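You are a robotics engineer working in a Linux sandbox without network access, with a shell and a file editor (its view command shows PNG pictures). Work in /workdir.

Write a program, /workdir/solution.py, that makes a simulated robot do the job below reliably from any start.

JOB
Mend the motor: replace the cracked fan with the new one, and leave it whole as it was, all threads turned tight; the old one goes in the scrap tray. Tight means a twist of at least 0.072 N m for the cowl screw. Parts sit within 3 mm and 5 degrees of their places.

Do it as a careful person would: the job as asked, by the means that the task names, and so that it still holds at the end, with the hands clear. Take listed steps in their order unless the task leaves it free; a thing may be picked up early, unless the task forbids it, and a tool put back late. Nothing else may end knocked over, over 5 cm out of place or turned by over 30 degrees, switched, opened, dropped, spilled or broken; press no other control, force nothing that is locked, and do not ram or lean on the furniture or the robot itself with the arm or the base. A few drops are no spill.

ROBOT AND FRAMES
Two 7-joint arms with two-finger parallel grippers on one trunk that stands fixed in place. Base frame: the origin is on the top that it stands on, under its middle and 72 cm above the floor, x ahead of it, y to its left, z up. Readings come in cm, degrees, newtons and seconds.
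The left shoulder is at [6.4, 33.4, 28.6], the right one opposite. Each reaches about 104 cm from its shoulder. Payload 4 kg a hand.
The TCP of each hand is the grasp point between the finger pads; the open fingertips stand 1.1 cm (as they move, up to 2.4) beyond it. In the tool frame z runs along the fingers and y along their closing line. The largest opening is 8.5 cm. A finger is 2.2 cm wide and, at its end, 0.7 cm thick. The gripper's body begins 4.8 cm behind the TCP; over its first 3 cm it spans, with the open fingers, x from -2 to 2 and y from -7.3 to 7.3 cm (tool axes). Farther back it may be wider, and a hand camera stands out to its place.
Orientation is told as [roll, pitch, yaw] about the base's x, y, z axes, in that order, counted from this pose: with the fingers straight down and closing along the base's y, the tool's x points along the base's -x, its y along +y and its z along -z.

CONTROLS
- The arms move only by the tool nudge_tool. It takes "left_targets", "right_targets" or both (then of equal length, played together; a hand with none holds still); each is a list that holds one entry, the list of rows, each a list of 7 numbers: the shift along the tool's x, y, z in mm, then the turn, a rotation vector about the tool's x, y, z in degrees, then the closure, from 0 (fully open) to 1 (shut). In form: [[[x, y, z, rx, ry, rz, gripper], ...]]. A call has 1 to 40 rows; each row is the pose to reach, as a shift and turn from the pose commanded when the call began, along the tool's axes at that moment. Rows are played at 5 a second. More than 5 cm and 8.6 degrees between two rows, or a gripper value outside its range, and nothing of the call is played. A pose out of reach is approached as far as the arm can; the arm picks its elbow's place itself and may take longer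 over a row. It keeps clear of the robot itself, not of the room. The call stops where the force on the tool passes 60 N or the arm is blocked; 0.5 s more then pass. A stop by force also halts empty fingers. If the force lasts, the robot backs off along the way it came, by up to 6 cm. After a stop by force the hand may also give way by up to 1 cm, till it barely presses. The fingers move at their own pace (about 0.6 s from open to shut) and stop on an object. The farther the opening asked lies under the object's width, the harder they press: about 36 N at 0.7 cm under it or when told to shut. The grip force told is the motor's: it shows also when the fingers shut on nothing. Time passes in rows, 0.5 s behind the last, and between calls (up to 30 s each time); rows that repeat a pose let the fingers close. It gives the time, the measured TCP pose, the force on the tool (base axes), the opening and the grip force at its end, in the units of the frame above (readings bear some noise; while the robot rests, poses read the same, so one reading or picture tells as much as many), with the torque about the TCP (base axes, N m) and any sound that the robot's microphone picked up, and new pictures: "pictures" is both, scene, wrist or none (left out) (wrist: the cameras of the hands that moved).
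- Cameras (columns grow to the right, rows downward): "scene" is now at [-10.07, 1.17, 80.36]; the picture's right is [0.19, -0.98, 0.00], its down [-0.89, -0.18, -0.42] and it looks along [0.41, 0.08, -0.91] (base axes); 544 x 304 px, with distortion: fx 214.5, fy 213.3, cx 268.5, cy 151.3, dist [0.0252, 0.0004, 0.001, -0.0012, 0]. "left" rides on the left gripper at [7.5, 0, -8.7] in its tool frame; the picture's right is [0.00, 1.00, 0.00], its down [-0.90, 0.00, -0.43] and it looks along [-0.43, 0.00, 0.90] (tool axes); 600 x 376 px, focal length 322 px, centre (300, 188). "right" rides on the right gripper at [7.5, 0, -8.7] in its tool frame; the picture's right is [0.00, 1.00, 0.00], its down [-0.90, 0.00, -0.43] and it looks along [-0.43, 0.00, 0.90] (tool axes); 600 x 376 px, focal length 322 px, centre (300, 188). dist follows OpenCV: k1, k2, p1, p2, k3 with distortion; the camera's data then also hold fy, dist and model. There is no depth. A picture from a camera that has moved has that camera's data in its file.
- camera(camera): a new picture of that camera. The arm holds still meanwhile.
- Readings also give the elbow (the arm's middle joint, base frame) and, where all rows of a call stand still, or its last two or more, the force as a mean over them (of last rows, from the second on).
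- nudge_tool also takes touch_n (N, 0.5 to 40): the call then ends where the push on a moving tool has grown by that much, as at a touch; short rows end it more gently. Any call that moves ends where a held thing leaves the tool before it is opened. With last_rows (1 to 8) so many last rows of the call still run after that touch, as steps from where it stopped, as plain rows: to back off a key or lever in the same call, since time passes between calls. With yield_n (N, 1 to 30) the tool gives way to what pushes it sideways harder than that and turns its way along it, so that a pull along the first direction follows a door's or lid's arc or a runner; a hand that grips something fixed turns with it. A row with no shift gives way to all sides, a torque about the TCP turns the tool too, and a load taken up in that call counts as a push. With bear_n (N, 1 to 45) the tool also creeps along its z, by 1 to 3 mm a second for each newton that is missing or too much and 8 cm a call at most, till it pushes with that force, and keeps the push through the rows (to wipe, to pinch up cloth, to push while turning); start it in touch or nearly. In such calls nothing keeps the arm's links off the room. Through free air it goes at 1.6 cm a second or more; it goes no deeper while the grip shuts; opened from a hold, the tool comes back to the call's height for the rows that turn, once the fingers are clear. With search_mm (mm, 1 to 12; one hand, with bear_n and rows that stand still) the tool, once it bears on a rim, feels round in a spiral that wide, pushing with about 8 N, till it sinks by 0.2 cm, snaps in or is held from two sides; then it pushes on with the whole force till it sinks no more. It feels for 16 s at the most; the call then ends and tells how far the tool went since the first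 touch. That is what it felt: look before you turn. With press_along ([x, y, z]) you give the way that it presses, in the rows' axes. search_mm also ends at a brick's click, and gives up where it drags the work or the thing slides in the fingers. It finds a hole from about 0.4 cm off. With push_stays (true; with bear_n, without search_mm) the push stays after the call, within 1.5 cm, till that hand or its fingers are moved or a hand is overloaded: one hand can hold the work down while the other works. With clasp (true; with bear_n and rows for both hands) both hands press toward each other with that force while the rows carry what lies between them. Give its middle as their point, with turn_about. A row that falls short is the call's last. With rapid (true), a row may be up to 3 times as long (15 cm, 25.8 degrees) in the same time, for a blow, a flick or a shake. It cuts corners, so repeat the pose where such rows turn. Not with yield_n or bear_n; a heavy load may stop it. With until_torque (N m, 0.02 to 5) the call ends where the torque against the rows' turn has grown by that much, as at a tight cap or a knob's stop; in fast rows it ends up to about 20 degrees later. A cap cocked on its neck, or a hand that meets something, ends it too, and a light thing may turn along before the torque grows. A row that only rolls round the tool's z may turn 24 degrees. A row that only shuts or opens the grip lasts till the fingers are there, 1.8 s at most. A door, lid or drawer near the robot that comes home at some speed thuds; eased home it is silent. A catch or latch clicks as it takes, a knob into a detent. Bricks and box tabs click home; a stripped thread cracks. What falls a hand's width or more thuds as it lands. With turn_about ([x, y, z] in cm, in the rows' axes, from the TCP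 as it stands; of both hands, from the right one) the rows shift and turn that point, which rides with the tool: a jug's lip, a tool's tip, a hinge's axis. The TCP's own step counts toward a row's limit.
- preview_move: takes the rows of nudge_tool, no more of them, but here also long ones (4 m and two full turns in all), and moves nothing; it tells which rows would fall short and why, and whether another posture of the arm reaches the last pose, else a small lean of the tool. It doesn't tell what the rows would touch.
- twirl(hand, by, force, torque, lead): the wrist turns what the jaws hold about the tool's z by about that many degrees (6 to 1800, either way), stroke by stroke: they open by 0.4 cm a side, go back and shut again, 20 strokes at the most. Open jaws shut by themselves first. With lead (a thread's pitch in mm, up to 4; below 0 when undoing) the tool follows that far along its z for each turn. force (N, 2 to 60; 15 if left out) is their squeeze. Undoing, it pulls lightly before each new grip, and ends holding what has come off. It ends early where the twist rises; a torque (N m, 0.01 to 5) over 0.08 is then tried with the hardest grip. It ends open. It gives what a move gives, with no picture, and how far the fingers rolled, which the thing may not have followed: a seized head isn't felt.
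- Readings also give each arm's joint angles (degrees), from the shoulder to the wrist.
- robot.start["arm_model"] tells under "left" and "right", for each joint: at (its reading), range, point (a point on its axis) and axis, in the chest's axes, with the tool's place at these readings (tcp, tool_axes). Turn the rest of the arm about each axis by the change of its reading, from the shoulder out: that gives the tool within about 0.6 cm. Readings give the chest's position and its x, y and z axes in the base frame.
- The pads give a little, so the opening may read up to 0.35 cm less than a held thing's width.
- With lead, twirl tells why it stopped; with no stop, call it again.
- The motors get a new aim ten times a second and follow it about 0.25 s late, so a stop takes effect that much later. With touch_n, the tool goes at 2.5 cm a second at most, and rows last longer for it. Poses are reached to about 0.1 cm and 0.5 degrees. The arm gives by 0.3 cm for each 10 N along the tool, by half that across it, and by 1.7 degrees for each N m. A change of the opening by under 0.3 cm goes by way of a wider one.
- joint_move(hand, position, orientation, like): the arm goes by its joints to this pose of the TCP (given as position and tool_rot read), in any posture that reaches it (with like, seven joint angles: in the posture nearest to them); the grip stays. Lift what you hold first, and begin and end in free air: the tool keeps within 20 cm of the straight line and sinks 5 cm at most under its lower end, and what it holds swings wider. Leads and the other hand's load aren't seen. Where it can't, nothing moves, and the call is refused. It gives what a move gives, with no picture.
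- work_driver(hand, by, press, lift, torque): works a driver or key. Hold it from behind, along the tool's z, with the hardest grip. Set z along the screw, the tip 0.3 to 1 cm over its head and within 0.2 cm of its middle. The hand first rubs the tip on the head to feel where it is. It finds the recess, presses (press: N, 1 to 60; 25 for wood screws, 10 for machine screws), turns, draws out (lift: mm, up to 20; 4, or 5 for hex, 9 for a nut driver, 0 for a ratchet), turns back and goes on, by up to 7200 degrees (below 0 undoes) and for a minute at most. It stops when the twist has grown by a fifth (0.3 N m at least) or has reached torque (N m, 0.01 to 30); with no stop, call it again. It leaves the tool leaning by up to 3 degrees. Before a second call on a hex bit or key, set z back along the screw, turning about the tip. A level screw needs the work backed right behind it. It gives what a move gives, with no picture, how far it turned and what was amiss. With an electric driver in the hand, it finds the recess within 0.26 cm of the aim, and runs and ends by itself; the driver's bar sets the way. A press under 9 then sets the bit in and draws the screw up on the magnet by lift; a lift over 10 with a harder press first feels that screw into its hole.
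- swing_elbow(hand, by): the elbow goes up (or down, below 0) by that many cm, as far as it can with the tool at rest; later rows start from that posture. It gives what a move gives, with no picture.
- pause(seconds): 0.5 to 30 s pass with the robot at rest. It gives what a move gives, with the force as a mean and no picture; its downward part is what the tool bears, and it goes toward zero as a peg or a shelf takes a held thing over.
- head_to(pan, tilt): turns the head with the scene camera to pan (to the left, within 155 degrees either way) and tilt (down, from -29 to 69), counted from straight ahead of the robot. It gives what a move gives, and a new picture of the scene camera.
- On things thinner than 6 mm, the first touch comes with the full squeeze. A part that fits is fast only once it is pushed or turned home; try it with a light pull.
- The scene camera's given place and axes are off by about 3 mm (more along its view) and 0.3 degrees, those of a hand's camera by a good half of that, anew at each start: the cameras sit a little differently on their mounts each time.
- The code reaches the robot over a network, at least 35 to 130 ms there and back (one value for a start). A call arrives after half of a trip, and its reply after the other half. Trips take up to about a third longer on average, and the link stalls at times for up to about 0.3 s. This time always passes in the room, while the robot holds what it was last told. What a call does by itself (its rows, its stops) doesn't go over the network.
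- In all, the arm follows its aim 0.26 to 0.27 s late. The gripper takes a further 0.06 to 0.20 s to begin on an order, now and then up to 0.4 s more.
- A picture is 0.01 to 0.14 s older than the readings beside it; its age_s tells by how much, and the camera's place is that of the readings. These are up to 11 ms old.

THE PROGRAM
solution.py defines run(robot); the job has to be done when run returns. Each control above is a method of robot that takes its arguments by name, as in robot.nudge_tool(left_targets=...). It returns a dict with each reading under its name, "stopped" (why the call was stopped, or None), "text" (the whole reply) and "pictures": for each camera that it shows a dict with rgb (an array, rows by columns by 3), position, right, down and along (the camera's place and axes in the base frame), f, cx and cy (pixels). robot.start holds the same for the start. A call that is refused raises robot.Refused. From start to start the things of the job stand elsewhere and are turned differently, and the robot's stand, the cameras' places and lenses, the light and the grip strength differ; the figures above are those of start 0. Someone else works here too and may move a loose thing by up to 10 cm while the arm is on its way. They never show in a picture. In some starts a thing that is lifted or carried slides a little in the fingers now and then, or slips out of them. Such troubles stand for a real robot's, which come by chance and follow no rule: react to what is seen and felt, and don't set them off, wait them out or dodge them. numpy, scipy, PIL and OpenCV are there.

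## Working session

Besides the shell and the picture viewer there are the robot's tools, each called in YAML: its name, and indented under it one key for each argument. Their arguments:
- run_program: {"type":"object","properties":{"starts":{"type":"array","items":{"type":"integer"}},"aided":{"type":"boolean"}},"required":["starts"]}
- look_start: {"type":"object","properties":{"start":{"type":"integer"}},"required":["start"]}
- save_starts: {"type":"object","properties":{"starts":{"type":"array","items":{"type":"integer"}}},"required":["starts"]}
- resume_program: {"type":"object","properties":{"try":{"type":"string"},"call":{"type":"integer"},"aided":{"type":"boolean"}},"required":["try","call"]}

Start 0 reads:
time_s: 0.0
left_position: [29.48, 23.35, 41.85]
left_tool_rot: [0.0, 0.0, 0.0]
left_contact_force: [-0.5, 0.4, 0.0]
left_moment: [0.01, 0.0, -0.01]
left_width: 8.53
left_grasp_force: 0.1
left_joint angles: [41.5, -9.0, 15.6, 93.9, 2.4, 94.8, 154.1]
left_elbow: [1.56, 37.69, 70.34]
right_position: [37.48, -3.31, 34.27]
right_tool_rot: [0.0, 0.0, 0.0]
right_contact_force: [-0.5, -0.2, 0.4]
right_moment: [-0.03, -0.02, -0.01]
right_width: 8.52
right_grasp_force: 0.0
right_joint angles: [43.2, 16.6, 0.1, 80.1, 0.0, 83.2, 136.9]
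right_elbow: [15.19, -25.21, 68.96]
chest position: [0.02, 0.0, 28.59]
chest axes: [[1.0, 0.0004, 0.0], [-0.0004, 1.0, 0.0], [0.0, 0.0, 1.0]]
head pan, tilt: [11.2, 65.2]
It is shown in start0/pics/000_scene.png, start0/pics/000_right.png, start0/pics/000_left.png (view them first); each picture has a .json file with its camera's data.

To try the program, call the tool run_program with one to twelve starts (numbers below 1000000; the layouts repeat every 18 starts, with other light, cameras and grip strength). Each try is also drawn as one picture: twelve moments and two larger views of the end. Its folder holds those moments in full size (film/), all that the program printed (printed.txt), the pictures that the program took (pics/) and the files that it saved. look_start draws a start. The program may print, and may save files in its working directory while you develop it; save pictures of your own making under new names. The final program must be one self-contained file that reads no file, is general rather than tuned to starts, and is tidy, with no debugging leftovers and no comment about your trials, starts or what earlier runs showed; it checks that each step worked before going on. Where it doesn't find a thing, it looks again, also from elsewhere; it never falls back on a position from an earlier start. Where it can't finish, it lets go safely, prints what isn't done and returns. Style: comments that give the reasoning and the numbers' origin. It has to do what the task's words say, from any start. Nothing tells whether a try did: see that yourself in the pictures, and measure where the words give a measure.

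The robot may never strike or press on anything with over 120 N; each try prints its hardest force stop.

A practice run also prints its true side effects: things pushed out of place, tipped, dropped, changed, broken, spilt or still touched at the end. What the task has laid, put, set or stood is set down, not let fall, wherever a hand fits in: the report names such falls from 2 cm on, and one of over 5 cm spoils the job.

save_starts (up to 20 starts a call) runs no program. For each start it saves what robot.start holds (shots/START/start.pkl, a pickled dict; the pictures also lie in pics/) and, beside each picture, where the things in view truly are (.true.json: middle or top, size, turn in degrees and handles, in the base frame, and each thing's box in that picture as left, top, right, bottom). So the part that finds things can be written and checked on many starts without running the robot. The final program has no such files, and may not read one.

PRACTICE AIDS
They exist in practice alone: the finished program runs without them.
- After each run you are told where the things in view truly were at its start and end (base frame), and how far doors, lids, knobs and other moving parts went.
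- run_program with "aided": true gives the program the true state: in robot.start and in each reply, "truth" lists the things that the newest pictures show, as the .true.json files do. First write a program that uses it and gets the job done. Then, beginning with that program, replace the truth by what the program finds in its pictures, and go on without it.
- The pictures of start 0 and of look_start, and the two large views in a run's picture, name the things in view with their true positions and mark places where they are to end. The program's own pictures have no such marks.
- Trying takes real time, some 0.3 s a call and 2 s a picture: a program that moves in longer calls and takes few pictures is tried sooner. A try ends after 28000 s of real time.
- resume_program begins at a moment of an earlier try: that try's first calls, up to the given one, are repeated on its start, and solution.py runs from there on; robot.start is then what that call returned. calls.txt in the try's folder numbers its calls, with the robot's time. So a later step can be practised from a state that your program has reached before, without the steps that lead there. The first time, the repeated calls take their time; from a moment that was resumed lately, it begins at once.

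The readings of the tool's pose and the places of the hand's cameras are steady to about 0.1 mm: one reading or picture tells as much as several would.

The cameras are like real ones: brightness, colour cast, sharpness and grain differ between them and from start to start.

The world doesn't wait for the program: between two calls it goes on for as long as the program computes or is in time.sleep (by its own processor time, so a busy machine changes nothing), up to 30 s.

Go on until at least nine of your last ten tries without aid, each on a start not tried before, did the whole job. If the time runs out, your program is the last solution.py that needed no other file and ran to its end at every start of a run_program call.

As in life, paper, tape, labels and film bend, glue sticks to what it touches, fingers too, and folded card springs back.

```bash
cd /workdir; ls -laR . | head -50; for f in start0/pics/*.json; do echo $f; cat $f; echo; done; nproc; free -g; python3 -c "import cv2, scipy, numpy; print(cv2.__version__, scipy.__version__, numpy.__version__)"
```

```text
.:
total 16
drwxr-xr-x  4 agent agent 4096 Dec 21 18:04 .
drwxr-xr-x 22 root  root  4096 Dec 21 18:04 ..
drwxr-xr-x  2 agent agent 4096 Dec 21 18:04 pics
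drwxr-xr-x  3 agent agent 4096 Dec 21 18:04 start0

./pics:
total 8
drwxr-xr-x 2 agent agent 4096 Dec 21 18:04 .
drwxr-xr-x 4 agent agent 4096 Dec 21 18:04 ..

./start0:
total 12
drwxr-xr-x 3 agent agent 4096 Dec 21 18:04 .
drwxr-xr-x 4 agent agent 4096 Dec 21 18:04 ..
drwxr-xr-x 2 agent agent 4096 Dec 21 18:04 pics

./start0/pics:
total 748
drwxr-xr-x 2 agent agent   4096 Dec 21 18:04 .
drwxr-xr-x 3 agent agent   4096 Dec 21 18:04 ..
-rw-r--r-- 1 agent agent    194 Jan  1  1970 000_left.json
-rw-r--r-- 1 agent agent 299018 Jan  1  1970 000_left.png
-rw-r--r-- 1 agent agent    193 Jan  1  1970 000_right.json
-rw-r--r-- 1 agent agent 238234 Jan  1  1970 000_right.png
-rw-r--r-- 1 agent agent    270 Jan  1  1970 000_scene.json
-rw-r--r-- 1 agent agent 197988 Jan  1  1970 000_scene.png
start0/pics/000_left.json
{"position": [21.93, 23.39, 50.61], "right": [-0.0007, 1.0, -0.0016], "down": [0.9026, 0.0013, 0.4304], "along": [0.4304, -0.0012, -0.9026], "f": 321.8, "cx": 300.0, "cy": 188.0, "age_s": 0.111}
start0/pics/000_right.json
{"position": [29.95, -3.38, 43.04], "right": [-0.0004, 1.0, -0.0011], "down": [0.9025, 0.0008, 0.4306], "along": [0.4306, -0.0007, -0.9025], "f": 321.8, "cx": 300.0, "cy": 188.0, "age_s": 0.11}
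start0/pics/000_scene.json
{"position": [-10.07, 1.17, 80.36], "right": [0.1943, -0.9809, 0.0], "down": [-0.8904, -0.1764, -0.4195], "along": [0.4115, 0.0815, -0.9078], "f": 214.5, "cx": 268.5, "cy": 151.3, "fy": 213.3, "dist": [0.0252, 0.0004, 0.001, -0.0012, 0], "model": "radial", "age_s": 0.1}
2
               total        used        free      shared  buff/cache   available
Mem:               3           0           3           0           0           3
Swap:              0           0           0
4.12.0 1.16.1 2.3.5
```

View /workdir/start0/pics/000_scene.png

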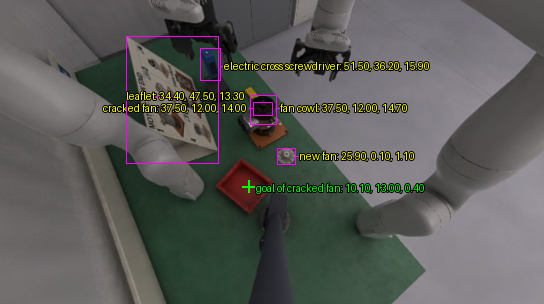

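View /workdir/start0/pics/000_right.png

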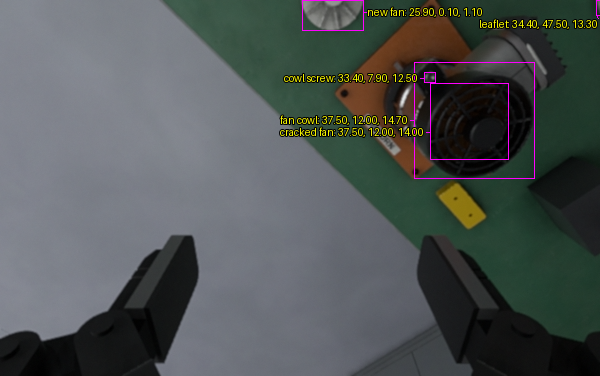

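View /workdir/start0/pics/000_left.png

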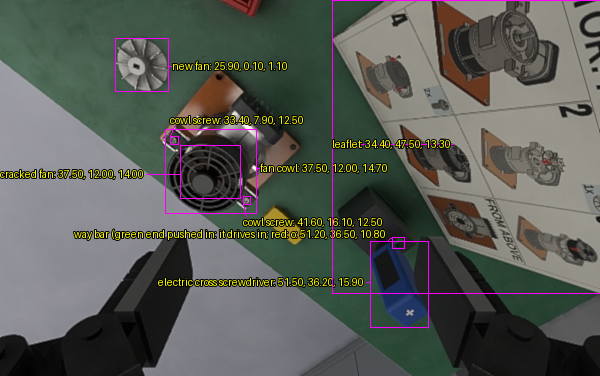

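save_starts:
  starts: [0,1,2,3,4,5,6,7,8,9,10,11,12,13,14,15,16,17]

```text
shots/0: start.pkl, pics/000_scene.true.json, pics/000_right.true.json, pics/000_left.true.json
shots/1: start.pkl, pics/000_scene.true.json, pics/000_right.true.json, pics/000_left.true.json
shots/2: start.pkl, pics/000_scene.true.json, pics/000_right.true.json, pics/000_left.true.json
shots/3: start.pkl, pics/000_scene.true.json, pics/000_right.true.json, pics/000_left.true.json
shots/4: start.pkl, pics/000_scene.true.json, pics/000_right.true.json, pics/000_left.true.json
shots/5: start.pkl, pics/000_scene.true.json, pics/000_right.true.json, pics/000_left.true.json
shots/6: start.pkl, pics/000_scene.true.json, pics/000_right.true.json, pics/000_left.true.json
shots/7: start.pkl, pics/000_scene.true.json, pics/000_right.true.json, pics/000_left.true.json
shots/8: start.pkl, pics/000_scene.true.json, pics/000_right.true.json, pics/000_left.true.json
shots/9: start.pkl, pics/000_scene.true.json, pics/000_right.true.json, pics/000_left.true.json
shots/10: start.pkl, pics/000_scene.true.json, pics/000_right.true.json, pics/000_left.true.json
shots/11: start.pkl, pics/000_scene.true.json, pics/000_right.true.json, pics/000_left.true.json
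shots/12: start.pkl, pics/000_scene.true.json, pics/000_right.true.json, pics/000_left.true.json
shots/13: start.pkl, pics/000_scene.true.json, pics/000_right.true.json, pics/000_left.true.json
shots/14: start.pkl, pics/000_scene.true.json, pics/000_right.true.json, pics/000_left.true.json
shots/15: start.pkl, pics/000_scene.true.json, pics/000_right.true.json, pics/000_left.true.json
shots/16: start.pkl, pics/000_scene.true.json, pics/000_right.true.json, pics/000_left.true.json
shots/17: start.pkl, pics/000_scene.true.json, pics/000_right.true.json, pics/000_left.true.json
```

look_start:
  start: 1

```text
time_s: 0.0
left_position: [37.85, 51.63, 41.62]
left_tool_rot: [0.1, 0.0, 0.0]
left_contact_force: [-0.3, 0.1, -0.5]
left_moment: [-0.03, -0.02, 0.01]
left_width: 8.52
left_grasp_force: 0.1
left_joint angles: [13.6, 9.3, 54.4, 79.6, -7.6, 94.8, -140.2]
left_elbow: [13.07, 31.83, 69.92]
right_position: [37.55, 2.49, 35.12]
right_tool_rot: [0.1, 0.0, 0.0]
right_contact_force: [0.2, 0.0, 0.7]
right_moment: [-0.02, -0.02, -0.02]
right_width: 8.5
right_grasp_force: 0.0
right_joint angles: [48.5, 22.4, 0.6, 70.2, -0.3, 87.4, 132.0]
right_elbow: [17.06, -21.28, 67.73]
chest position: [0.0, -0.0, 28.58]
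chest axes: [[1.0, 0.0, 0.0], [0.0, 1.0, 0.0], [0.0, 0.0, 1.0]]
head pan, tilt: [34.3, 52.5]
pictures: runs/002_start1/pics/000_scene.png, runs/002_start1/pics/000_right.png, runs/002_start1/pics/000_left.png
```

```bash
cd /workdir; ls -R shots/0 runs; for f in shots/0/pics/*.true.json; do echo $f; python3 -m json.tool --compact $f; echo; done; python3 -c "
import pickle
s=pickle.load(open('shots/0/start.pkl','rb'))
for k,v in s.items():
    if k=='pictures':
        for c,p in v.items(): print(c,{a:(b if a!='rgb' else b.shape) for a,b in p.items()})
    else: print(repr(k),v)
"
```

```text
runs:
002_start1

runs/002_start1:
pics

runs/002_start1/pics:
000_left.json
000_left.png
000_right.json
000_right.png
000_scene.json
000_scene.png

shots/0:
pics
start.pkl

shots/0/pics:
000_left.json
000_left.png
000_left.true.json
000_right.json
000_right.png
000_right.true.json
000_scene.json
000_scene.png
000_scene.true.json
shots/0/pics/000_left.true.json
{"time_s":0.0,"things":[{"name":"new fan","centre":[25.9,0.1,1.1],"size":[7.2,7.2,2.2],"yaw":-24.0,"tilt":0,"foot_top_z":[0.0,2.2],"box":[115,38,168,91]},{"name":"fan cowl","centre":[37.5,12.0,14.7],"size":[13.4,9.2,4.6],"yaw":45.0,"tilt":0,"foot_top_z":[12.4,17.0],"box":[165,129,256,213]},{"name":"cowl screw","centre":[33.4,7.9,12.5],"size":[0.9,0.9,1.4],"yaw":45.0,"tilt":0,"foot_top_z":[11.8,13.2],"box":[170,136,178,144]},{"name":"cowl screw","centre":[41.6,16.1,12.5],"size":[0.9,0.9,1.4],"yaw":45.0,"tilt":0,"foot_top_z":[11.8,13.2],"box":[243,196,250,204]},{"name":"cracked fan","centre":[37.5,12.0,14.0],"size":[7.2,7.2,2.2],"yaw":45.0,"tilt":0,"foot_top_z":[12.9,15.1],"box":[180,145,240,198]},{"name":"scrap tray","top":[10.1,13.0,0.4],"size":[11.2,13.2],"yaw":-26.0},{"name":"electric cross screwdriver","centre":[51.5,36.2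,15.9],"size":[4.2,4.2,13.4],"yaw":45.0,"tilt":0,"foot_top_z":[9.2,22.6],"box":[370,241,428,327]},{"name":"way bar (green end pushed in: it drives in; red: o","centre":[51.2,36.5,10.8],"moves":"slides","axis":[0.71,-0.71,0.01],"now":-0.5,"shut_open":[-0.5,0.5],"box":[392,237,404,248]},{"name":"leaflet","centre":[34.4,47.5,13.3],"size":[42.0,19.3,26.5],"yaw":34.0,"tilt":0,"foot_top_z":[0.0,26.5],"box":[332,0,600,293]}]}

shots/0/pics/000_right.true.json
{"time_s":0.0,"things":[{"name":"new fan","centre":[25.9,0.1,1.1],"size":[7.2,7.2,2.2],"yaw":-24.0,"tilt":0,"foot_top_z":[0.0,2.2],"box":[302,0,363,30]},{"name":"fan cowl","centre":[37.5,12.0,14.7],"size":[13.4,9.2,4.6],"yaw":45.0,"tilt":0,"foot_top_z":[12.4,17.0],"box":[414,62,534,178]},{"name":"cowl screw","centre":[33.4,7.9,12.5],"size":[0.9,0.9,1.4],"yaw":45.0,"tilt":0,"foot_top_z":[11.8,13.2],"box":[424,72,435,82]},{"name":"cowl screw","centre":[41.6,16.1,12.5],"size":[0.9,0.9,1.4],"yaw":45.0,"tilt":0,"foot_top_z":[11.8,13.2]},{"name":"cracked fan","centre":[37.5,12.0,14.0],"size":[7.2,7.2,2.2],"yaw":45.0,"tilt":0,"foot_top_z":[12.9,15.1],"box":[430,83,508,159]},{"name":"scrap tray","top":[10.1,13.0,0.4],"size":[11.2,13.2],"yaw":-26.0},{"name":"electric cross screwdriver","centre":[51.5,36.2,15.9],"size":[4.2,4.2,13.4],"yaw":45.0,"tilt":0,"foot_top_z":[9.2,22.6]},{"name":"way bar (green end pushed in: it drives in; red: o","centre":[51.2,36.5,10.8],"moves":"slides","axis":[0.71,-0.71,0.01],"now":-0.5,"shut_open":[-0.5,0.5]},{"name":"leaflet","centre":[34.4,47.5,13.3],"size":[42.0,19.3,26.5],"yaw":34.0,"tilt":0,"foot_top_z":[0.0,26.5],"box":[596,0,600,15]}]}

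shots/0/pics/000_scene.true.json
{"time_s":0.0,"things":[{"name":"new fan","centre":[25.9,0.1,1.1],"size":[7.2,7.2,2.2],"yaw":-24.0,"tilt":0,"foot_top_z":[0.0,2.2],"box":[277,148,295,164]},{"name":"fan cowl","centre":[37.5,12.0,14.7],"size":[13.4,9.2,4.6],"yaw":45.0,"tilt":0,"foot_top_z":[12.4,17.0],"box":[250,95,276,124]},{"name":"cowl screw","centre":[33.4,7.9,12.5],"size":[0.9,0.9,1.4],"yaw":45.0,"tilt":0,"foot_top_z":[11.8,13.2]},{"name":"cowl screw","centre":[41.6,16.1,12.5],"size":[0.9,0.9,1.4],"yaw":45.0,"tilt":0,"foot_top_z":[11.8,13.2]},{"name":"cracked fan","centre":[37.5,12.0,14.0],"size":[7.2,7.2,2.2],"yaw":45.0,"tilt":0,"foot_top_z":[12.9,15.1],"box":[253,102,272,115]},{"name":"scrap tray","top":[10.1,13.0,0.4],"size":[11.2,13.2],"yaw":-26.0},{"name":"electric cross screwdriver","centre":[51.5,36.2,15.9],"size":[4.2,4.2,13.4],"yaw":45.0,"tilt":0,"foot_top_z":[9.2,22.6],"box":[200,48,220,80]},{"name":"way bar (green end pushed in: it drives in; red: o","centre":[51.2,36.5,10.8],"moves":"slides","axis":[0.71,-0.71,0.01],"now":-0.5,"shut_open":[-0.5,0.5]},{"name":"leaflet","centre":[34.4,47.5,13.3],"size":[42.0,19.3,26.5],"yaw":34.0,"tilt":0,"foot_top_z":[0.0,26.5],"box":[126,36,218,163]}]}

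'stopped' None
'text' time_s: 0.0
left_position: [29.48, 23.35, 41.85]
left_tool_rot: [0.0, 0.0, 0.0]
left_contact_force: [-0.5, 0.4, 0.0]
left_moment: [0.01, 0.0, -0.01]
left_width: 8.53
left_grasp_force: 0.1
left_joint angles: [41.5, -9.0, 15.6, 93.9, 2.4, 94.8, 154.1]
left_elbow: [1.56, 37.69, 70.34]
right_position: [37.48, -3.31, 34.27]
right_tool_rot: [0.0, 0.0, 0.0]
right_contact_force: [-0.5, -0.2, 0.4]
right_moment: [-0.03, -0.02, -0.01]
right_width: 8.52
right_grasp_force: 0.0
right_joint angles: [43.2, 16.6, 0.1, 80.1, 0.0, 83.2, 136.9]
right_elbow: [15.19, -25.21, 68.96]
chest position: [0.02, 0.0, 28.59]
chest axes: [[1.0, 0.0004, 0.0], [-0.0004, 1.0, 0.0], [0.0, 0.0, 1.0]]
head pan, tilt: [11.2, 65.2]
'time_s' 0.0
'left_position' [29.48, 23.35, 41.85]
'left_tool_rot' [0.0, 0.0, 0.0]
'left_contact_force' [-0.5, 0.4, 0.0]
'left_moment' [0.01, 0.0, -0.01]
'left_width' 8.53
'left_grasp_force' 0.1
'left_joint angles' [41.5, -9.0, 15.6, 93.9, 2.4, 94.8, 154.1]
'left_elbow' [1.56, 37.69, 70.34]
'right_position' [37.48, -3.31, 34.27]
'right_tool_rot' [0.0, 0.0, 0.0]
'right_contact_force' [-0.5, -0.2, 0.4]
'right_moment' [-0.03, -0.02, -0.01]
'right_width' 8.52
'right_grasp_force' 0.0
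'right_joint angles' [43.2, 16.6, 0.1, 80.1, 0.0, 83.2, 136.9]
'right_elbow' [15.19, -25.21, 68.96]
'chest position' [0.02, 0.0, 28.59]
'chest axes' [[1.0, 0.0004, 0.0], [-0.0004, 1.0, 0.0], [0.0, 0.0, 1.0]]
'head pan, tilt' [11.2, 65.2]
scene {'position': array([-10.07,   1.17,  80.36]), 'right': array([ 0.1943, -0.9809,  0.    ]), 'down': array([-0.8904, -0.1764, -0.4195]), 'along': array([ 0.4115,  0.0815, -0.9078]), 'f': 214.5, 'cx': 268.5, 'cy': 151.3, 'fy': 213.3, 'dist': array([ 0.0252,  0.0004,  0.001 , -0.0012,  0.    ]), 'model': 'radial', 'age_s': 0.1, 'rgb': (304, 544, 3)}
right {'position': array([29.95, -3.38, 43.04]), 'right': array([-4.0e-04,  1.0e+00, -1.1e-03]), 'down': array([9.025e-01, 8.000e-04, 4.306e-01]), 'along': array([ 4.306e-01, -7.000e-04, -9.025e-01]), 'f': 321.8, 'cx': 300.0, 'cy': 188.0, 'age_s': 0.11, 'rgb': (376, 600, 3)}
left {'position': array([21.93, 23.39, 50.61]), 'right': array([-7.0e-04,  1.0e+00, -1.6e-03]), 'down': array([0.9026, 0.0013, 0.4304]), 'along': array([ 0.4304, -0.0012, -0.9026]), 'f': 321.8, 'cx': 300.0, 'cy': 188.0, 'age_s': 0.111, 'rgb': (376, 600, 3)}
'arm_model' {'left': {'at': [41.48, -8.95, 15.58, 93.87, 2.41, 94.76, 154.09], 'range': [[-175.0, 175.0], [-126.0, 126.0], [-175.0, 175.0], [2.0, 145.0], [-175.0, 175.0], [-117.0, 117.0], [-175.0, 175.0]], 'point': [[6.0, 33.0, -12.83], [6.36, 33.4, 0.0], [4.33, 36.05, 20.79], [1.59, 37.64, 41.59], [20.0, 28.01, 43.35], [29.49, 23.38, 44.23], [29.48, 23.37, 27.48]], 'axis': [[0.0, 0.0, -1.0], [0.6623, 0.7492, 0.0], [-0.1166, 0.1031, 0.9878], [0.4392, 0.8974, -0.0418], [0.8966, -0.435, 0.0829], [0.4365, 0.8997, 0.0], [-0.0001, 0.0001, -1.0]], 'slides': [False, False, False, False, False, False, False], 'tcp': [29.48, 23.37, 13.28], 'tool_axes': [[-1.0, -0.0005, 0.0001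], [-0.0005, 1.0, 0.0001], [-0.0001, 0.0001, -1.0]]}, 'right': {'at': [43.16, 16.59, 0.06, 80.13, -0.03, 83.24, 136.91], 'range': [[-175.0, 175.0], [-126.0, 126.0], [-175.0, 175.0], [2.0, 145.0], [-175.0, 175.0], [-117.0, 117.0], [-175.0, 175.0]], 'point': [[6.0, -33.0, -12.83], [6.37, -33.39, 0.0], [11.19, -29.75, 20.17], [15.13, -25.17, 40.33], [29.81, -10.56, 37.89], [37.48, -3.36, 36.65], [37.47, -3.34, 19.9]], 'axis': [[0.0, 0.0, 1.0], [-0.6841, 0.7294, 0.0], [-0.2083, -0.1954, -0.9584], [-0.6834, 0.7301, -0.0003], [-0.7251, -0.6786, 0.1171], [-0.6833, 0.7301, 0.0003], [-0.0003, -0.0006, 1.0]], 'slides': [False, False, False, False, False, False, False], 'tcp': [37.48, -3.33, 5.7], 'tool_axes': [[-1.0, -0.0003, -0.0003], [-0.0003, 1.0, 0.0006], [0.0003, 0.0006, -1.0]]}}
```

```bash
cd /workdir; python3 - <<'E'
import json,pickle,numpy as np,cv2
for i in range(18):
    T={}
    for c in ['scene','left','right']:
        for k,t in enumerate(json.load(open(f'shots/{i}/pics/000_{c}.true.json'))['things']):
            T[(t['name'],tuple(t.get('centre',t.get('top'))))]=t
    s=pickle.load(open(f'shots/{i}/start.pkl','rb'))
    print('---',i,s['left_position'],s['right_position'],s['head pan, tilt'], s['pictures']['scene']['position'], s['pictures']['scene']['rgb'].shape,s['pictures']['left']['rgb'].shape, s['pictures']['left']['f'],s['pictures']['right']['f'])
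    for (n,c),t in T.items():
        print('   ',n[:16],c,t.get('size'),t.get('yaw'),t.get('axis',''),t.get('now',''))
ims=[cv2.imread(f'shots/{i}/pics/000_scene.png') for i in range(18)]
print([im.shape for im in ims])
E
```

```text
--- 0 [29.48, 23.35, 41.85] [37.48, -3.31, 34.27] [11.2, 65.2] [-10.07   1.17  80.36] (304, 544, 3) (376, 600, 3) 321.8 321.8
    new fan (25.9, 0.1, 1.1) [7.2, 7.2, 2.2] -24.0  
    fan cowl (37.5, 12.0, 14.7) [13.4, 9.2, 4.6] 45.0  
    cowl screw (33.4, 7.9, 12.5) [0.9, 0.9, 1.4] 45.0  
    cowl screw (41.6, 16.1, 12.5) [0.9, 0.9, 1.4] 45.0  
    cracked fan (37.5, 12.0, 14.0) [7.2, 7.2, 2.2] 45.0  
    scrap tray (10.1, 13.0, 0.4) [11.2, 13.2] -26.0  
    electric cross s (51.5, 36.2, 15.9) [4.2, 4.2, 13.4] 45.0  
    way bar (green e (51.2, 36.5, 10.8) None None [0.71, -0.71, 0.01] -0.5
    leaflet (34.4, 47.5, 13.3) [42.0, 19.3, 26.5] 34.0  
--- 1 [37.85, 51.63, 41.62] [37.55, 2.49, 35.12] [34.3, 52.5] [-9.84  4.21 81.86] (304, 544, 3) (376, 600, 3) 321.8 321.8
    new fan (40.1, 57.3, 1.1) [7.2, 7.2, 2.2] 104.0  
    fan cowl (26.2, 44.5, 14.7) [13.4, 9.2, 4.6] -135.0  
    cowl screw (30.3, 48.6, 12.5) [0.9, 0.9, 1.4] -135.0  
    cracked fan (26.2, 44.5, 14.0) [7.2, 7.2, 2.2] -135.0  
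    scrap tray (60.6, 42.3, 0.4) [11.2, 13.2] 131.0  
    leaflet (43.3, 2.2, 13.3) [42.0, 19.3, 26.5] -146.0  
    electric cross s (12.1, 20.4, 15.9) [4.2, 4.2, 13.4] -135.0  
--- 2 [44.77, 51.34, 36.65] [37.56, -1.87, 39.91] [45.2, 64.9] [-11.72   4.31  80.39] (304, 544, 3) (376, 600, 3) 321.8 321.8
    new fan (29.5, 10.0, 1.1) [7.2, 7.2, 2.2] 110.0  
    fan cowl (44.5, 19.1, 14.7) [13.4, 9.2, 4.6] 45.0  
    cowl screw (40.4, 15.0, 12.5) [0.9, 0.9, 1.4] 45.0  
    cowl screw (48.6, 23.2, 12.5) [0.9, 0.9, 1.4] 45.0  
    cracked fan (44.5, 19.1, 14.0) [7.2, 7.2, 2.2] 45.0  
    scrap tray (11.9, 12.6, 0.4) [11.2, 13.2] -40.0  
    electric cross s (58.6, 43.2, 15.9) [4.2, 4.2, 13.4] 45.0  
    way bar (green e (58.3, 43.6, 10.8) None None [0.71, -0.71, 0.01] -0.5
    leaflet (30.4, 51.1, 13.3) [42.0, 19.3, 26.5] 22.0  
    electric cross s (58.7, 43.2, 5.5) None None [-0.01, 0.01, 1.0] -0.0
--- 3 [36.32, 49.34, 33.93] [37.18, 5.81, 31.03] [32.0, 52.8] [-9.7   3.94 81.82] (304, 544, 3) (376, 600, 3) 321.8 321.8
    new fan (41.8, 64.3, 1.1) [7.2, 7.2, 2.2] -39.0  
    fan cowl (26.2, 44.5, 14.7) [13.4, 9.2, 4.6] -135.0  
    cowl screw (30.3, 48.6, 12.5) [0.9, 0.9, 1.4] -135.0  
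    cracked fan (26.2, 44.5, 14.0) [7.2, 7.2, 2.2] -135.0  
    scrap tray (52.0, 39.0, 0.4) [11.2, 13.2] 99.0  
    leaflet (33.5, -0.5, 13.3) [42.0, 19.3, 26.5] -132.0  
    electric cross s (12.1, 20.4, 15.9) [4.2, 4.2, 13.4] -135.0  
    scrap tray (52.0, 39.0, 2.0) [16.0, 14.0, 4.0] -171.0  
--- 4 [45.29, 7.95, 37.37] [38.82, -24.68, 34.19] [-25.0, 60.6] [-10.02  -2.79  80.87] (304, 544, 3) (376, 600, 3) 321.8 321.8
    new fan (42.3, -13.2, 1.1) [7.2, 7.2, 2.2] 28.0  
    fan cowl (23.3, 2.1, 14.7) [13.4, 9.2, 4.6] 135.0  
    cracked fan (23.3, 2.1, 14.0) [7.2, 7.2, 2.2] 135.0  
    scrap tray (16.4, -22.9, 0.4) [11.2, 13.2] 48.0  
    scrap tray (16.4, -22.9, 2.0) [16.0, 14.0, 4.0] 138.0  
--- 5 [42.79, 45.84, 37.7] [37.43, 3.97, 31.01] [31.6, 52.1] [-9.61  3.93 81.91] (304, 544, 3) (376, 600, 3) 321.8 321.8
    new fan (41.9, 52.1, 1.1) [7.2, 7.2, 2.2] -25.0  
    fan cowl (26.2, 44.5, 14.7) [13.4, 9.2, 4.6] -135.0  
    cracked fan (26.2, 44.5, 14.0) [7.2, 7.2, 2.2] -135.0  
    scrap tray (56.0, 42.2, 0.4) [11.2, 13.2] 162.0  
    leaflet (42.0, 3.4, 13.3) [42.0, 19.3, 26.5] -145.0  
    electric cross s (12.1, 20.4, 15.9) [4.2, 4.2, 13.4] -135.0  
    scrap tray (56.0, 42.2, 2.0) [16.0, 14.0, 4.0] -108.0  
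--- 6 [43.04, 56.35, 34.42] [37.1, 6.2, 31.02] [35.5, 41.1] [-9.15  4.9  83.45] (304, 544, 3) (376, 600, 3) 321.8 321.8
    new fan (38.8, 56.8, 1.1) [7.2, 7.2, 2.2] -25.0  
    fan cowl (26.2, 44.5, 14.7) [13.4, 9.2, 4.6] -135.0  
    cracked fan (26.2, 44.5, 14.0) [7.2, 7.2, 2.2] -135.0  
    scrap tray (56.7, 45.2, 0.4) [11.2, 13.2] 148.0  
    leaflet (38.8, 14.1, 13.3) [42.0, 19.3, 26.5] -128.0  
    electric cross s (12.1, 20.4, 15.9) [4.2, 4.2, 13.4] -135.0  
    scrap tray (56.7, 45.2, 2.0) [16.0, 14.0, 4.0] -122.0  
--- 7 [40.08, 36.74, 42.43] [45.77, -4.3, 36.16] [7.0, 63.1] [-9.74  0.78 80.58] (304, 544, 3) (376, 600, 3) 321.8 321.8
    new fan (25.0, -5.3, 1.1) [7.2, 7.2, 2.2] 29.0  
    fan cowl (37.5, 12.0, 14.7) [13.4, 9.2, 4.6] 45.0  
    cowl screw (33.4, 7.9, 12.5) [0.9, 0.9, 1.4] 45.0  
    cowl screw (41.6, 16.1, 12.5) [0.9, 0.9, 1.4] 45.0  
    cracked fan (37.5, 12.0, 14.0) [7.2, 7.2, 2.2] 45.0  
    scrap tray (17.9, 21.3, 0.4) [11.2, 13.2] -71.0  
    electric cross s (51.5, 36.1, 15.9) [4.2, 4.2, 13.4] 45.0  
    way bar (green e (51.2, 36.5, 10.8) None None [0.71, -0.71, 0.01] -0.5
    leaflet (36.1, 53.7, 13.3) [42.0, 19.3, 26.5] 49.0  
--- 8 [39.29, 46.46, 33.61] [37.48, 2.82, 33.3] [22.6, 58.5] [-9.69  2.61 81.11] (304, 544, 3) (376, 600, 3) 321.8 321.8
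    new fan (34.0, -2.7, 1.1) [7.2, 7.2, 2.2] -106.0  
    fan cowl (44.5, 19.1, 14.7) [13.4, 9.2, 4.6] 45.0  
    cowl screw (40.4, 15.0, 12.5) [0.9, 0.9, 1.4] 45.0  
    cowl screw (48.6, 23.2, 12.5) [0.9, 0.9, 1.4] 45.0  
    cracked fan (44.5, 19.1, 14.0) [7.2, 7.2, 2.2] 45.0  
    scrap tray (21.0, 23.5, 0.4) [11.2, 13.2] -60.0  
    electric cross s (58.6, 43.2, 15.9) [4.2, 4.2, 13.4] 45.0  
    way bar (green e (58.3, 43.6, 10.8) None None [0.71, -0.71, 0.01] -0.5
    leaflet (22.0, 57.3, 13.3) [42.0, 19.3, 26.5] 46.0  
    electric cross s (58.7, 43.2, 5.5) None None [-0.01, 0.01, 1.0] -0.0
    scrap tray (21.0, 23.5, 2.0) [16.0, 14.0, 4.0] 30.0  
--- 9 [37.26, 50.46, 33.82] [37.51, 2.98, 38.99] [56.0, 52.6] [-11.84   6.18  81.85] (304, 544, 3) (376, 600, 3) 321.8 321.8
    new fan (33.2, 59.3, 1.1) [7.2, 7.2, 2.2] 84.0  
    fan cowl (26.2, 44.5, 14.7) [13.4, 9.2, 4.6] -135.0  
    cowl screw (30.3, 48.6, 12.5) [0.9, 0.9, 1.4] -135.0  
    cracked fan (26.2, 44.5, 14.0) [7.2, 7.2, 2.2] -135.0  
    scrap tray (52.7, 35.4, 0.4) [11.2, 13.2] 134.0  
    leaflet (34.4, 3.1, 13.3) [42.0, 19.3, 26.5] -149.0  
    electric cross s (12.1, 20.4, 15.9) [4.2, 4.2, 13.4] -135.0  
    scrap tray (52.7, 35.4, 2.0) [16.0, 14.0, 4.0] -136.0  
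--- 10 [36.86, 7.46, 36.05] [32.45, -19.04, 39.96] [-36.7, 68.8] [-11.52  -3.33  80.  ] (304, 544, 3) (376, 600, 3) 321.8 321.8
    new fan (35.7, -12.7, 1.1) [7.2, 7.2, 2.2] 56.0  
    fan cowl (19.8, 5.7, 14.7) [13.4, 9.2, 4.6] 135.0  
    cowl screw (23.9, 1.6, 12.5) [0.9, 0.9, 1.4] 135.0  
    cracked fan (19.8, 5.7, 14.0) [7.2, 7.2, 2.2] 135.0  
    scrap tray (28.6, -27.7, 0.4) [11.2, 13.2] 41.0  
    scrap tray (28.6, -27.7, 2.0) [16.0, 14.0, 4.0] 131.0  
--- 11 [39.85, 22.91, 35.94] [43.38, -15.2, 35.61] [-35.1, 67.2] [-11.25  -3.33  80.16] (304, 544, 3) (376, 600, 3) 321.8 321.8
    new fan (28.8, -1.8, 1.1) [7.2, 7.2, 2.2] -170.0  
    fan cowl (16.3, 9.2, 14.7) [13.4, 9.2, 4.6] 135.0  
    cracked fan (16.3, 9.2, 14.0) [7.2, 7.2, 2.2] 135.0  
    scrap tray (18.8, -20.3, 0.4) [11.2, 13.2] 64.0  
    scrap tray (18.8, -20.3, 2.0) [16.0, 14.0, 4.0] 154.0  
--- 12 [32.9, 18.26, 40.16] [35.29, -12.98, 39.47] [-1.9, 64.2] [-9.84 -0.21 80.46] (304, 544, 3) (376, 600, 3) 321.8 321.8
    new fan (24.0, -4.7, 1.1) [7.2, 7.2, 2.2] 85.0  
    fan cowl (16.3, 9.2, 14.7) [13.4, 9.2, 4.6] 135.0  
    cracked fan (16.3, 9.2, 14.0) [7.2, 7.2, 2.2] 135.0  
    scrap tray (33.1, -20.5, 0.4) [11.2, 13.2] 22.0  
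    scrap tray (33.1, -20.5, 2.0) [16.0, 14.0, 4.0] 112.0  
--- 13 [36.31, 9.82, 36.07] [40.56, -21.66, 37.71] [-38.1, 68.8] [-11.61  -3.45  80.  ] (304, 544, 3) (376, 600, 3) 321.8 321.8
    new fan (40.3, -8.1, 1.1) [7.2, 7.2, 2.2] -81.0  
    fan cowl (23.3, 2.1, 14.7) [13.4, 9.2, 4.6] 135.0  
    cowl screw (27.4, -2.0, 12.5) [0.9, 0.9, 1.4] 135.0  
    cracked fan (23.3, 2.1, 14.0) [7.2, 7.2, 2.2] 135.0  
    scrap tray (21.3, -21.1, 0.4) [11.2, 13.2] 79.0  
    scrap tray (21.3, -21.1, 2.0) [16.0, 14.0, 4.0] 169.0  
    electric cross s (-0.8, 16.2, 15.9) [4.2, 4.2, 13.4] 135.0  
--- 14 [39.6, 48.64, 38.2] [37.6, 1.37, 30.99] [34.2, 51.3] [-9.73  4.26 82.03] (304, 544, 3) (376, 600, 3) 321.8 321.8
    new fan (45.3, 63.2, 1.1) [7.2, 7.2, 2.2] 22.0  
    fan cowl (26.2, 44.5, 14.7) [13.4, 9.2, 4.6] -135.0  
    cowl screw (30.3, 48.6, 12.5) [0.9, 0.9, 1.4] -135.0  
    cracked fan (26.2, 44.5, 14.0) [7.2, 7.2, 2.2] -135.0  
    scrap tray (59.8, 38.1, 0.4) [11.2, 13.2] 130.0  
    leaflet (36.2, 15.2, 13.3) [42.0, 19.3, 26.5] -127.0  
    electric cross s (12.1, 20.4, 15.9) [4.2, 4.2, 13.4] -135.0  
    scrap tray (59.8, 38.1, 2.0) [16.0, 14.0, 4.0] -140.0  
--- 15 [43.76, 54.6, 35.75] [37.62, 0.18, 31.02] [36.2, 51.5] [-9.9   4.47 81.99] (304, 544, 3) (376, 600, 3) 321.8 321.8
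    new fan (34.1, 58.6, 1.1) [7.2, 7.2, 2.2] 75.0  
    fan cowl (26.2, 44.5, 14.7) [13.4, 9.2, 4.6] -135.0  
    cracked fan (26.2, 44.5, 14.0) [7.2, 7.2, 2.2] -135.0  
    scrap tray (57.7, 56.5, 0.4) [11.2, 13.2] 106.0  
    leaflet (39.8, 12.7, 13.3) [42.0, 19.3, 26.5] -140.0  
    electric cross s (12.1, 20.4, 15.9) [4.2, 4.2, 13.4] -135.0  
    scrap tray (57.7, 56.5, 2.0) [16.0, 14.0, 4.0] -164.0  
--- 16 [37.27, 39.55, 43.07] [37.39, 4.14, 34.92] [44.9, 61.7] [-11.42   4.57  80.73] (304, 544, 3) (376, 600, 3) 321.8 321.8
    new fan (40.1, 55.5, 1.1) [7.2, 7.2, 2.2] 122.0  
    fan cowl (26.2, 44.5, 14.7) [13.4, 9.2, 4.6] -135.0  
    cowl screw (30.3, 48.6, 12.5) [0.9, 0.9, 1.4] -135.0  
    cracked fan (26.2, 44.5, 14.0) [7.2, 7.2, 2.2] -135.0  
    scrap tray (58.6, 41.9, 0.4) [11.2, 13.2] 111.0  
    leaflet (41.5, 11.5, 13.3) [42.0, 19.3, 26.5] -130.0  
    electric cross s (12.1, 20.4, 15.9) [4.2, 4.2, 13.4] -135.0  
--- 17 [34.78, 47.81, 39.11] [37.47, 3.41, 31.03] [60.1, 44.3] [-11.92   7.1   82.99] (304, 544, 3) (376, 600, 3) 321.8 321.8
    new fan (33.4, 59.2, 1.1) [7.2, 7.2, 2.2] -62.0  
    fan cowl (26.2, 44.5, 14.7) [13.4, 9.2, 4.6] -135.0  
    cowl screw (30.3, 48.6, 12.5) [0.9, 0.9, 1.4] -135.0  
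    cracked fan (26.2, 44.5, 14.0) [7.2, 7.2, 2.2] -135.0  
    scrap tray (59.4, 42.6, 0.4) [11.2, 13.2] 142.0  
    leaflet (41.2, 9.3, 13.3) [42.0, 19.3, 26.5] -148.0  
    electric cross s (12.1, 20.4, 15.9) [4.2, 4.2, 13.4] -135.0  
[(304, 544, 3), (304, 544, 3), (304, 544, 3), (304, 544, 3), (304, 544, 3), (304, 544, 3), (304, 544, 3), (304, 544, 3), (304, 544, 3), (304, 544, 3), (304, 544, 3), (304, 544, 3), (304, 544, 3), (304, 544, 3), (304, 544, 3), (304, 544, 3), (304, 544, 3), (304, 544, 3)]
```

```bash
cd /workdir; mkdir -p v; python3 - <<'E'
import json,pickle,numpy as np,cv2
ims=[]
for i in range(18):
    s=pickle.load(open(f'shots/{i}/start.pkl','rb'))
    im=s['pictures']['scene']['rgb'][:,:,::-1].copy()
    cv2.putText(im,str(i),(5,20),0,0.7,(0,255,255),2)
    ims.append(im)
for k in range(2):
    g=np.vstack([np.hstack(ims[9*k+3*r:9*k+3*r+3]) for r in range(3)])
    cv2.imwrite(f'v/scenes{k}.png',g)
E
```

```text
(no output)
```

View /workdir/v/scenes0.png

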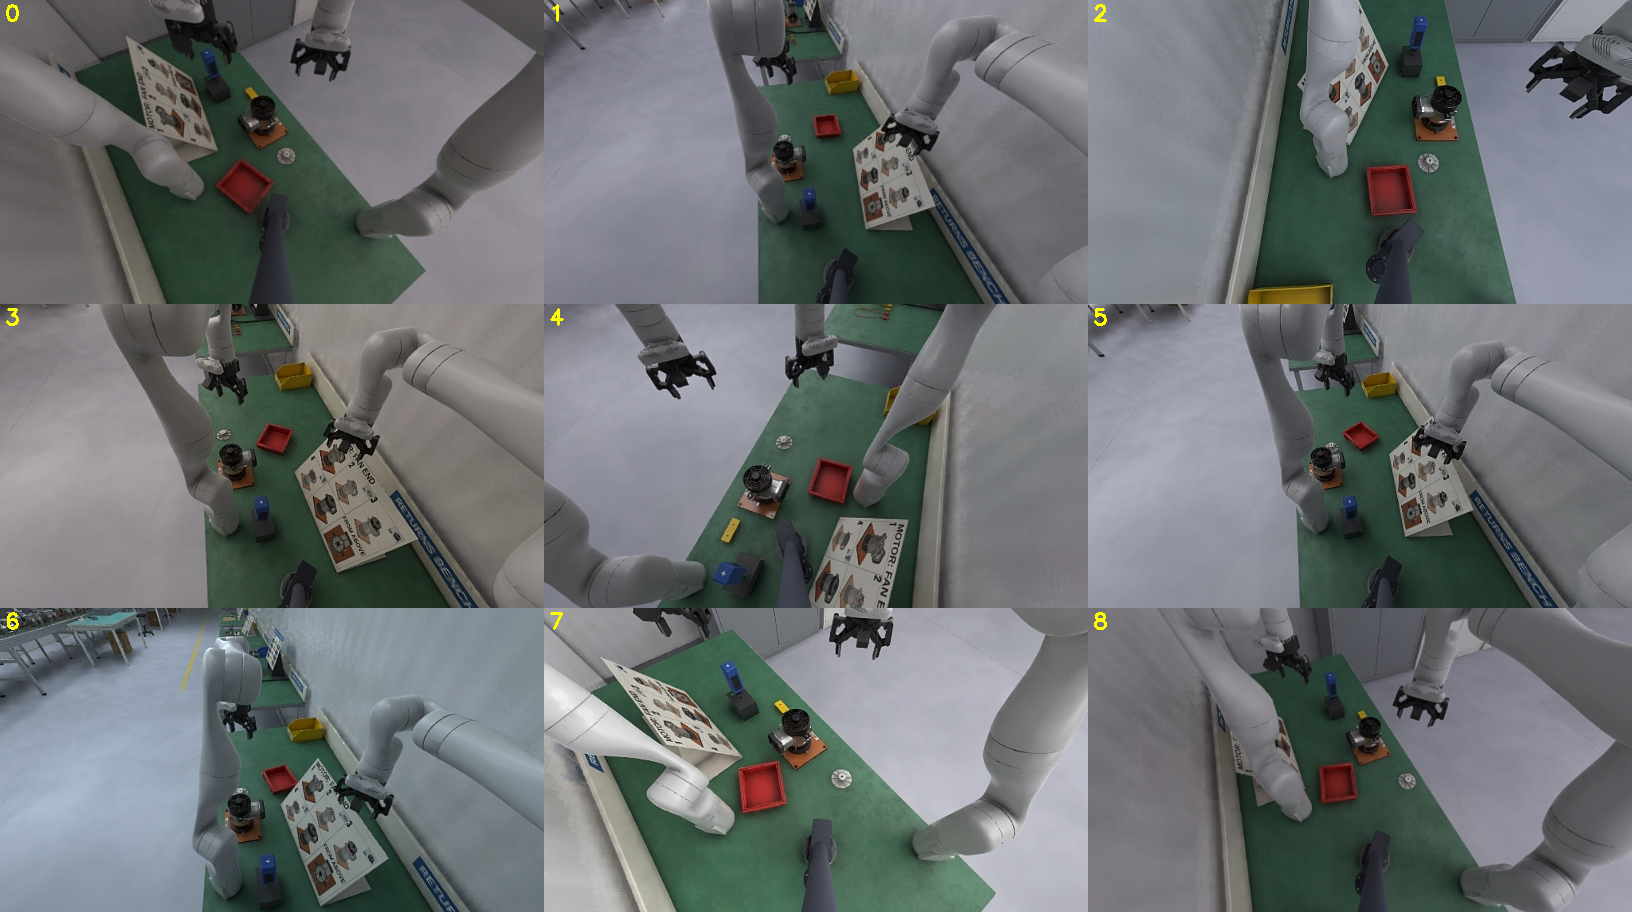

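View /workdir/v/scenes1.png

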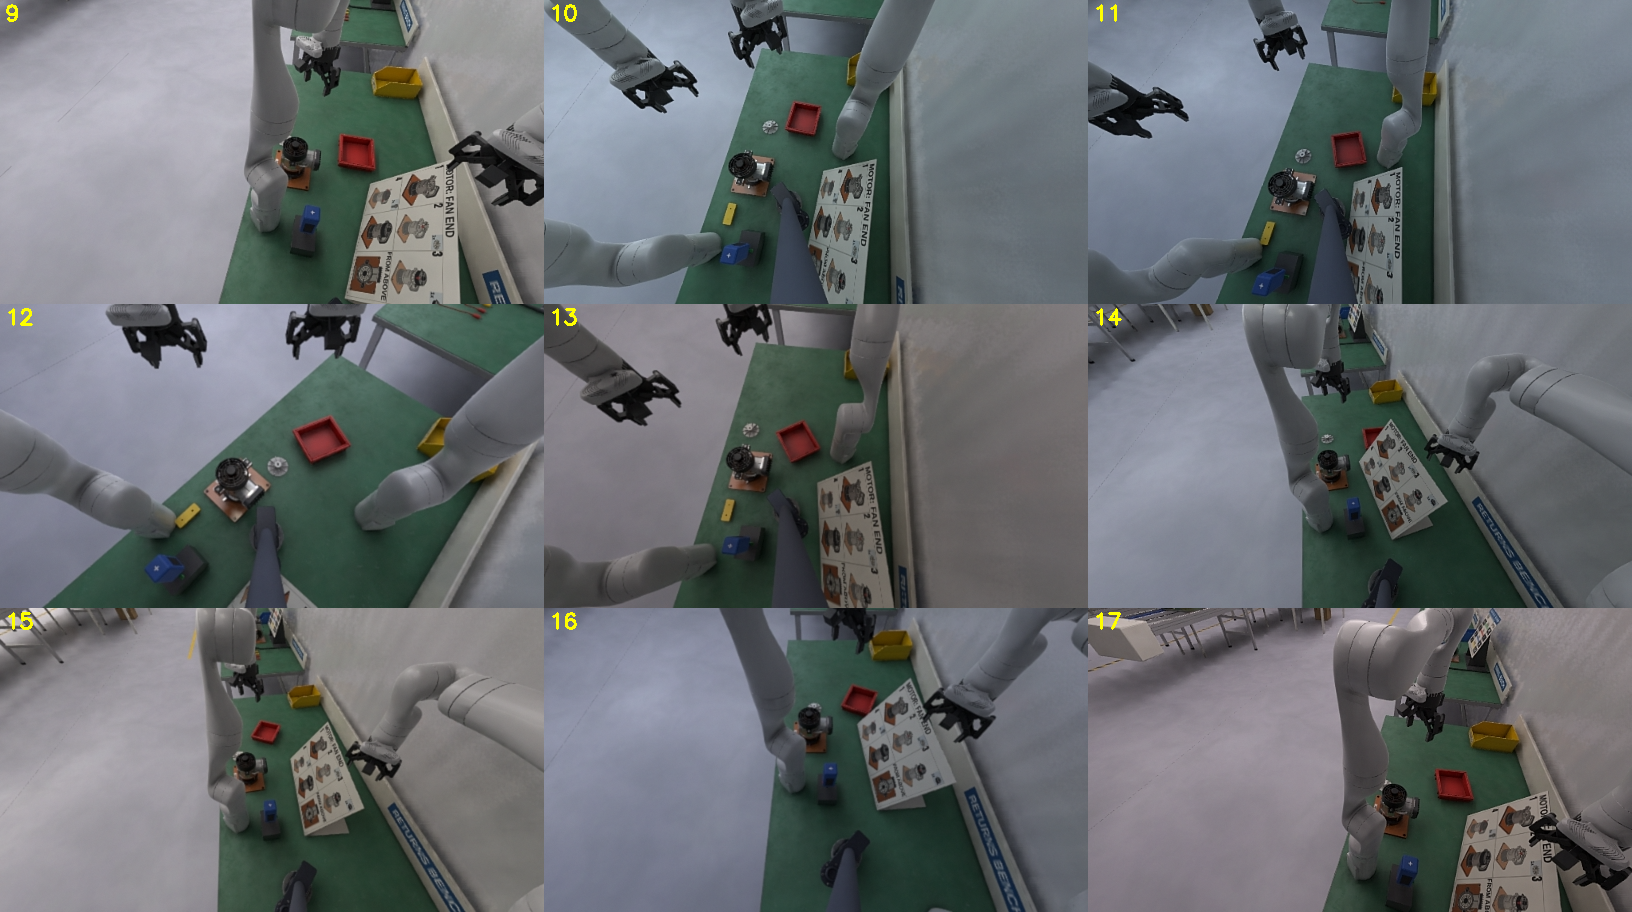

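```bash
mkdir -p /workdir/dev; cd /workdir; cat > dev/lib0.py <<'E'
import numpy as np, cv2, pickle
from scipy.spatial.transform import Rotation as Rot
R0=np.diag([-1.,1.,-1.])
CAM_P=np.array([7.5,0,-8.7])
_a=np.radians(25.5)
CAM_R=np.array([[0,1,0],[-np.cos(_a),0,-np.sin(_a)],[-np.sin(_a),0,np.cos(_a)]]).T
def rpy2R(r): return Rot.from_euler('xyz',r,degrees=True).as_matrix()@R0
def R2rpy(R): return Rot.from_matrix(R@R0).as_euler('xyz',degrees=True)
def down(yaw): return rpy2R([0,0,yaw])
def unit(v):
    v=np.asarray(v,float); return v/np.linalg.norm(v)
def look_pose(c,t,dn):
    c=np.asarray(c,float); al=unit(np.asarray(t,float)-c); r=unit(np.cross(dn,al)); d=np.cross(al,r)
    R=np.column_stack([r,d,al])@CAM_R.T
    return c-R@CAM_P,R
class Bot:
    def __init__(s,robot):
        s.r=robot; s.last=robot.start; s.g={'left':0.,'right':0.}; s.n=0
    def pose(s,h): return np.array(s.last[h+'_position']),rpy2R(s.last[h+'_tool_rot'])
    def call(s,name,**k):
        o=getattr(s.r,name)(**k)
        if 'left_position' in o: s.last=o
        return o
    def show(s,h,tag=''):
        o=s.last
        print(tag,'t',o['time_s'],'p',o[h+'_position'],'r',o[h+'_tool_rot'],'F',o[h+'_contact_force'],'M',o[h+'_moment'],'w',o[h+'_width'],'gf',o[h+'_grasp_force'],'q',o[h+'_joint angles'],'stop',o['stopped'])
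    def rows(s,h,rows,**k):
        s.g[h]=rows[-1][6]
        return s.call('nudge_tool',**{h+'_targets':[[[float(x) for x in r] for r in rows]]},**k)
    def go(s,h,p=None,R=None,g=None,step=3.5,astep=7,**k):
        p0,Rc=s.pose(h)
        p=p0 if p is None else np.asarray(p,float); R=Rc if R is None else R
        g=s.g[h] if g is None else g
        d=Rc.T@(p-p0)*10; rv=Rot.from_matrix(Rc.T@R).as_rotvec(degrees=True)
        n=int(max(1,np.ceil(np.linalg.norm(d)/10/step),np.ceil(np.linalg.norm(rv)/astep)))
        n=min(n,40)
        return s.rows(h,[list(d*i/n)+list(rv*i/n)+[g] for i in range(1,n+1)],**k)
    def pic(s,c,name=None):
        o=s.r.camera(camera=c); p=o['pictures'][c]
        return p
E
cat dev/lib0.py > solution.py; cat >> solution.py <<'E'
def run(robot):
    b=Bot(robot); h='left'
    n=np.array([np.sin(np.radians(34)),-np.cos(np.radians(34)),0]); u=np.array([np.cos(np.radians(34)),np.sin(np.radians(34)),0])
    c=np.array([34.4,47.5,13.3])+n*4.8
    fn=unit(n*26.5+np.array([0,0,9.6]))
    for off,dist in [(0,42),(-13,27),(0,27),(13,27)]:
        t=c+u*off
        p,R=look_pose(t+unit(fn+np.array([0,0,0.7]))*dist+np.array([0,0,2]),t+np.array([0,0,-2]),[0,0,1])
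        print(p,R2rpy(R))
        b.go(h,p,R); b.show(h); o=b.pic(h)
    print(b.last['text'])
E
```

```text
(no output)
```

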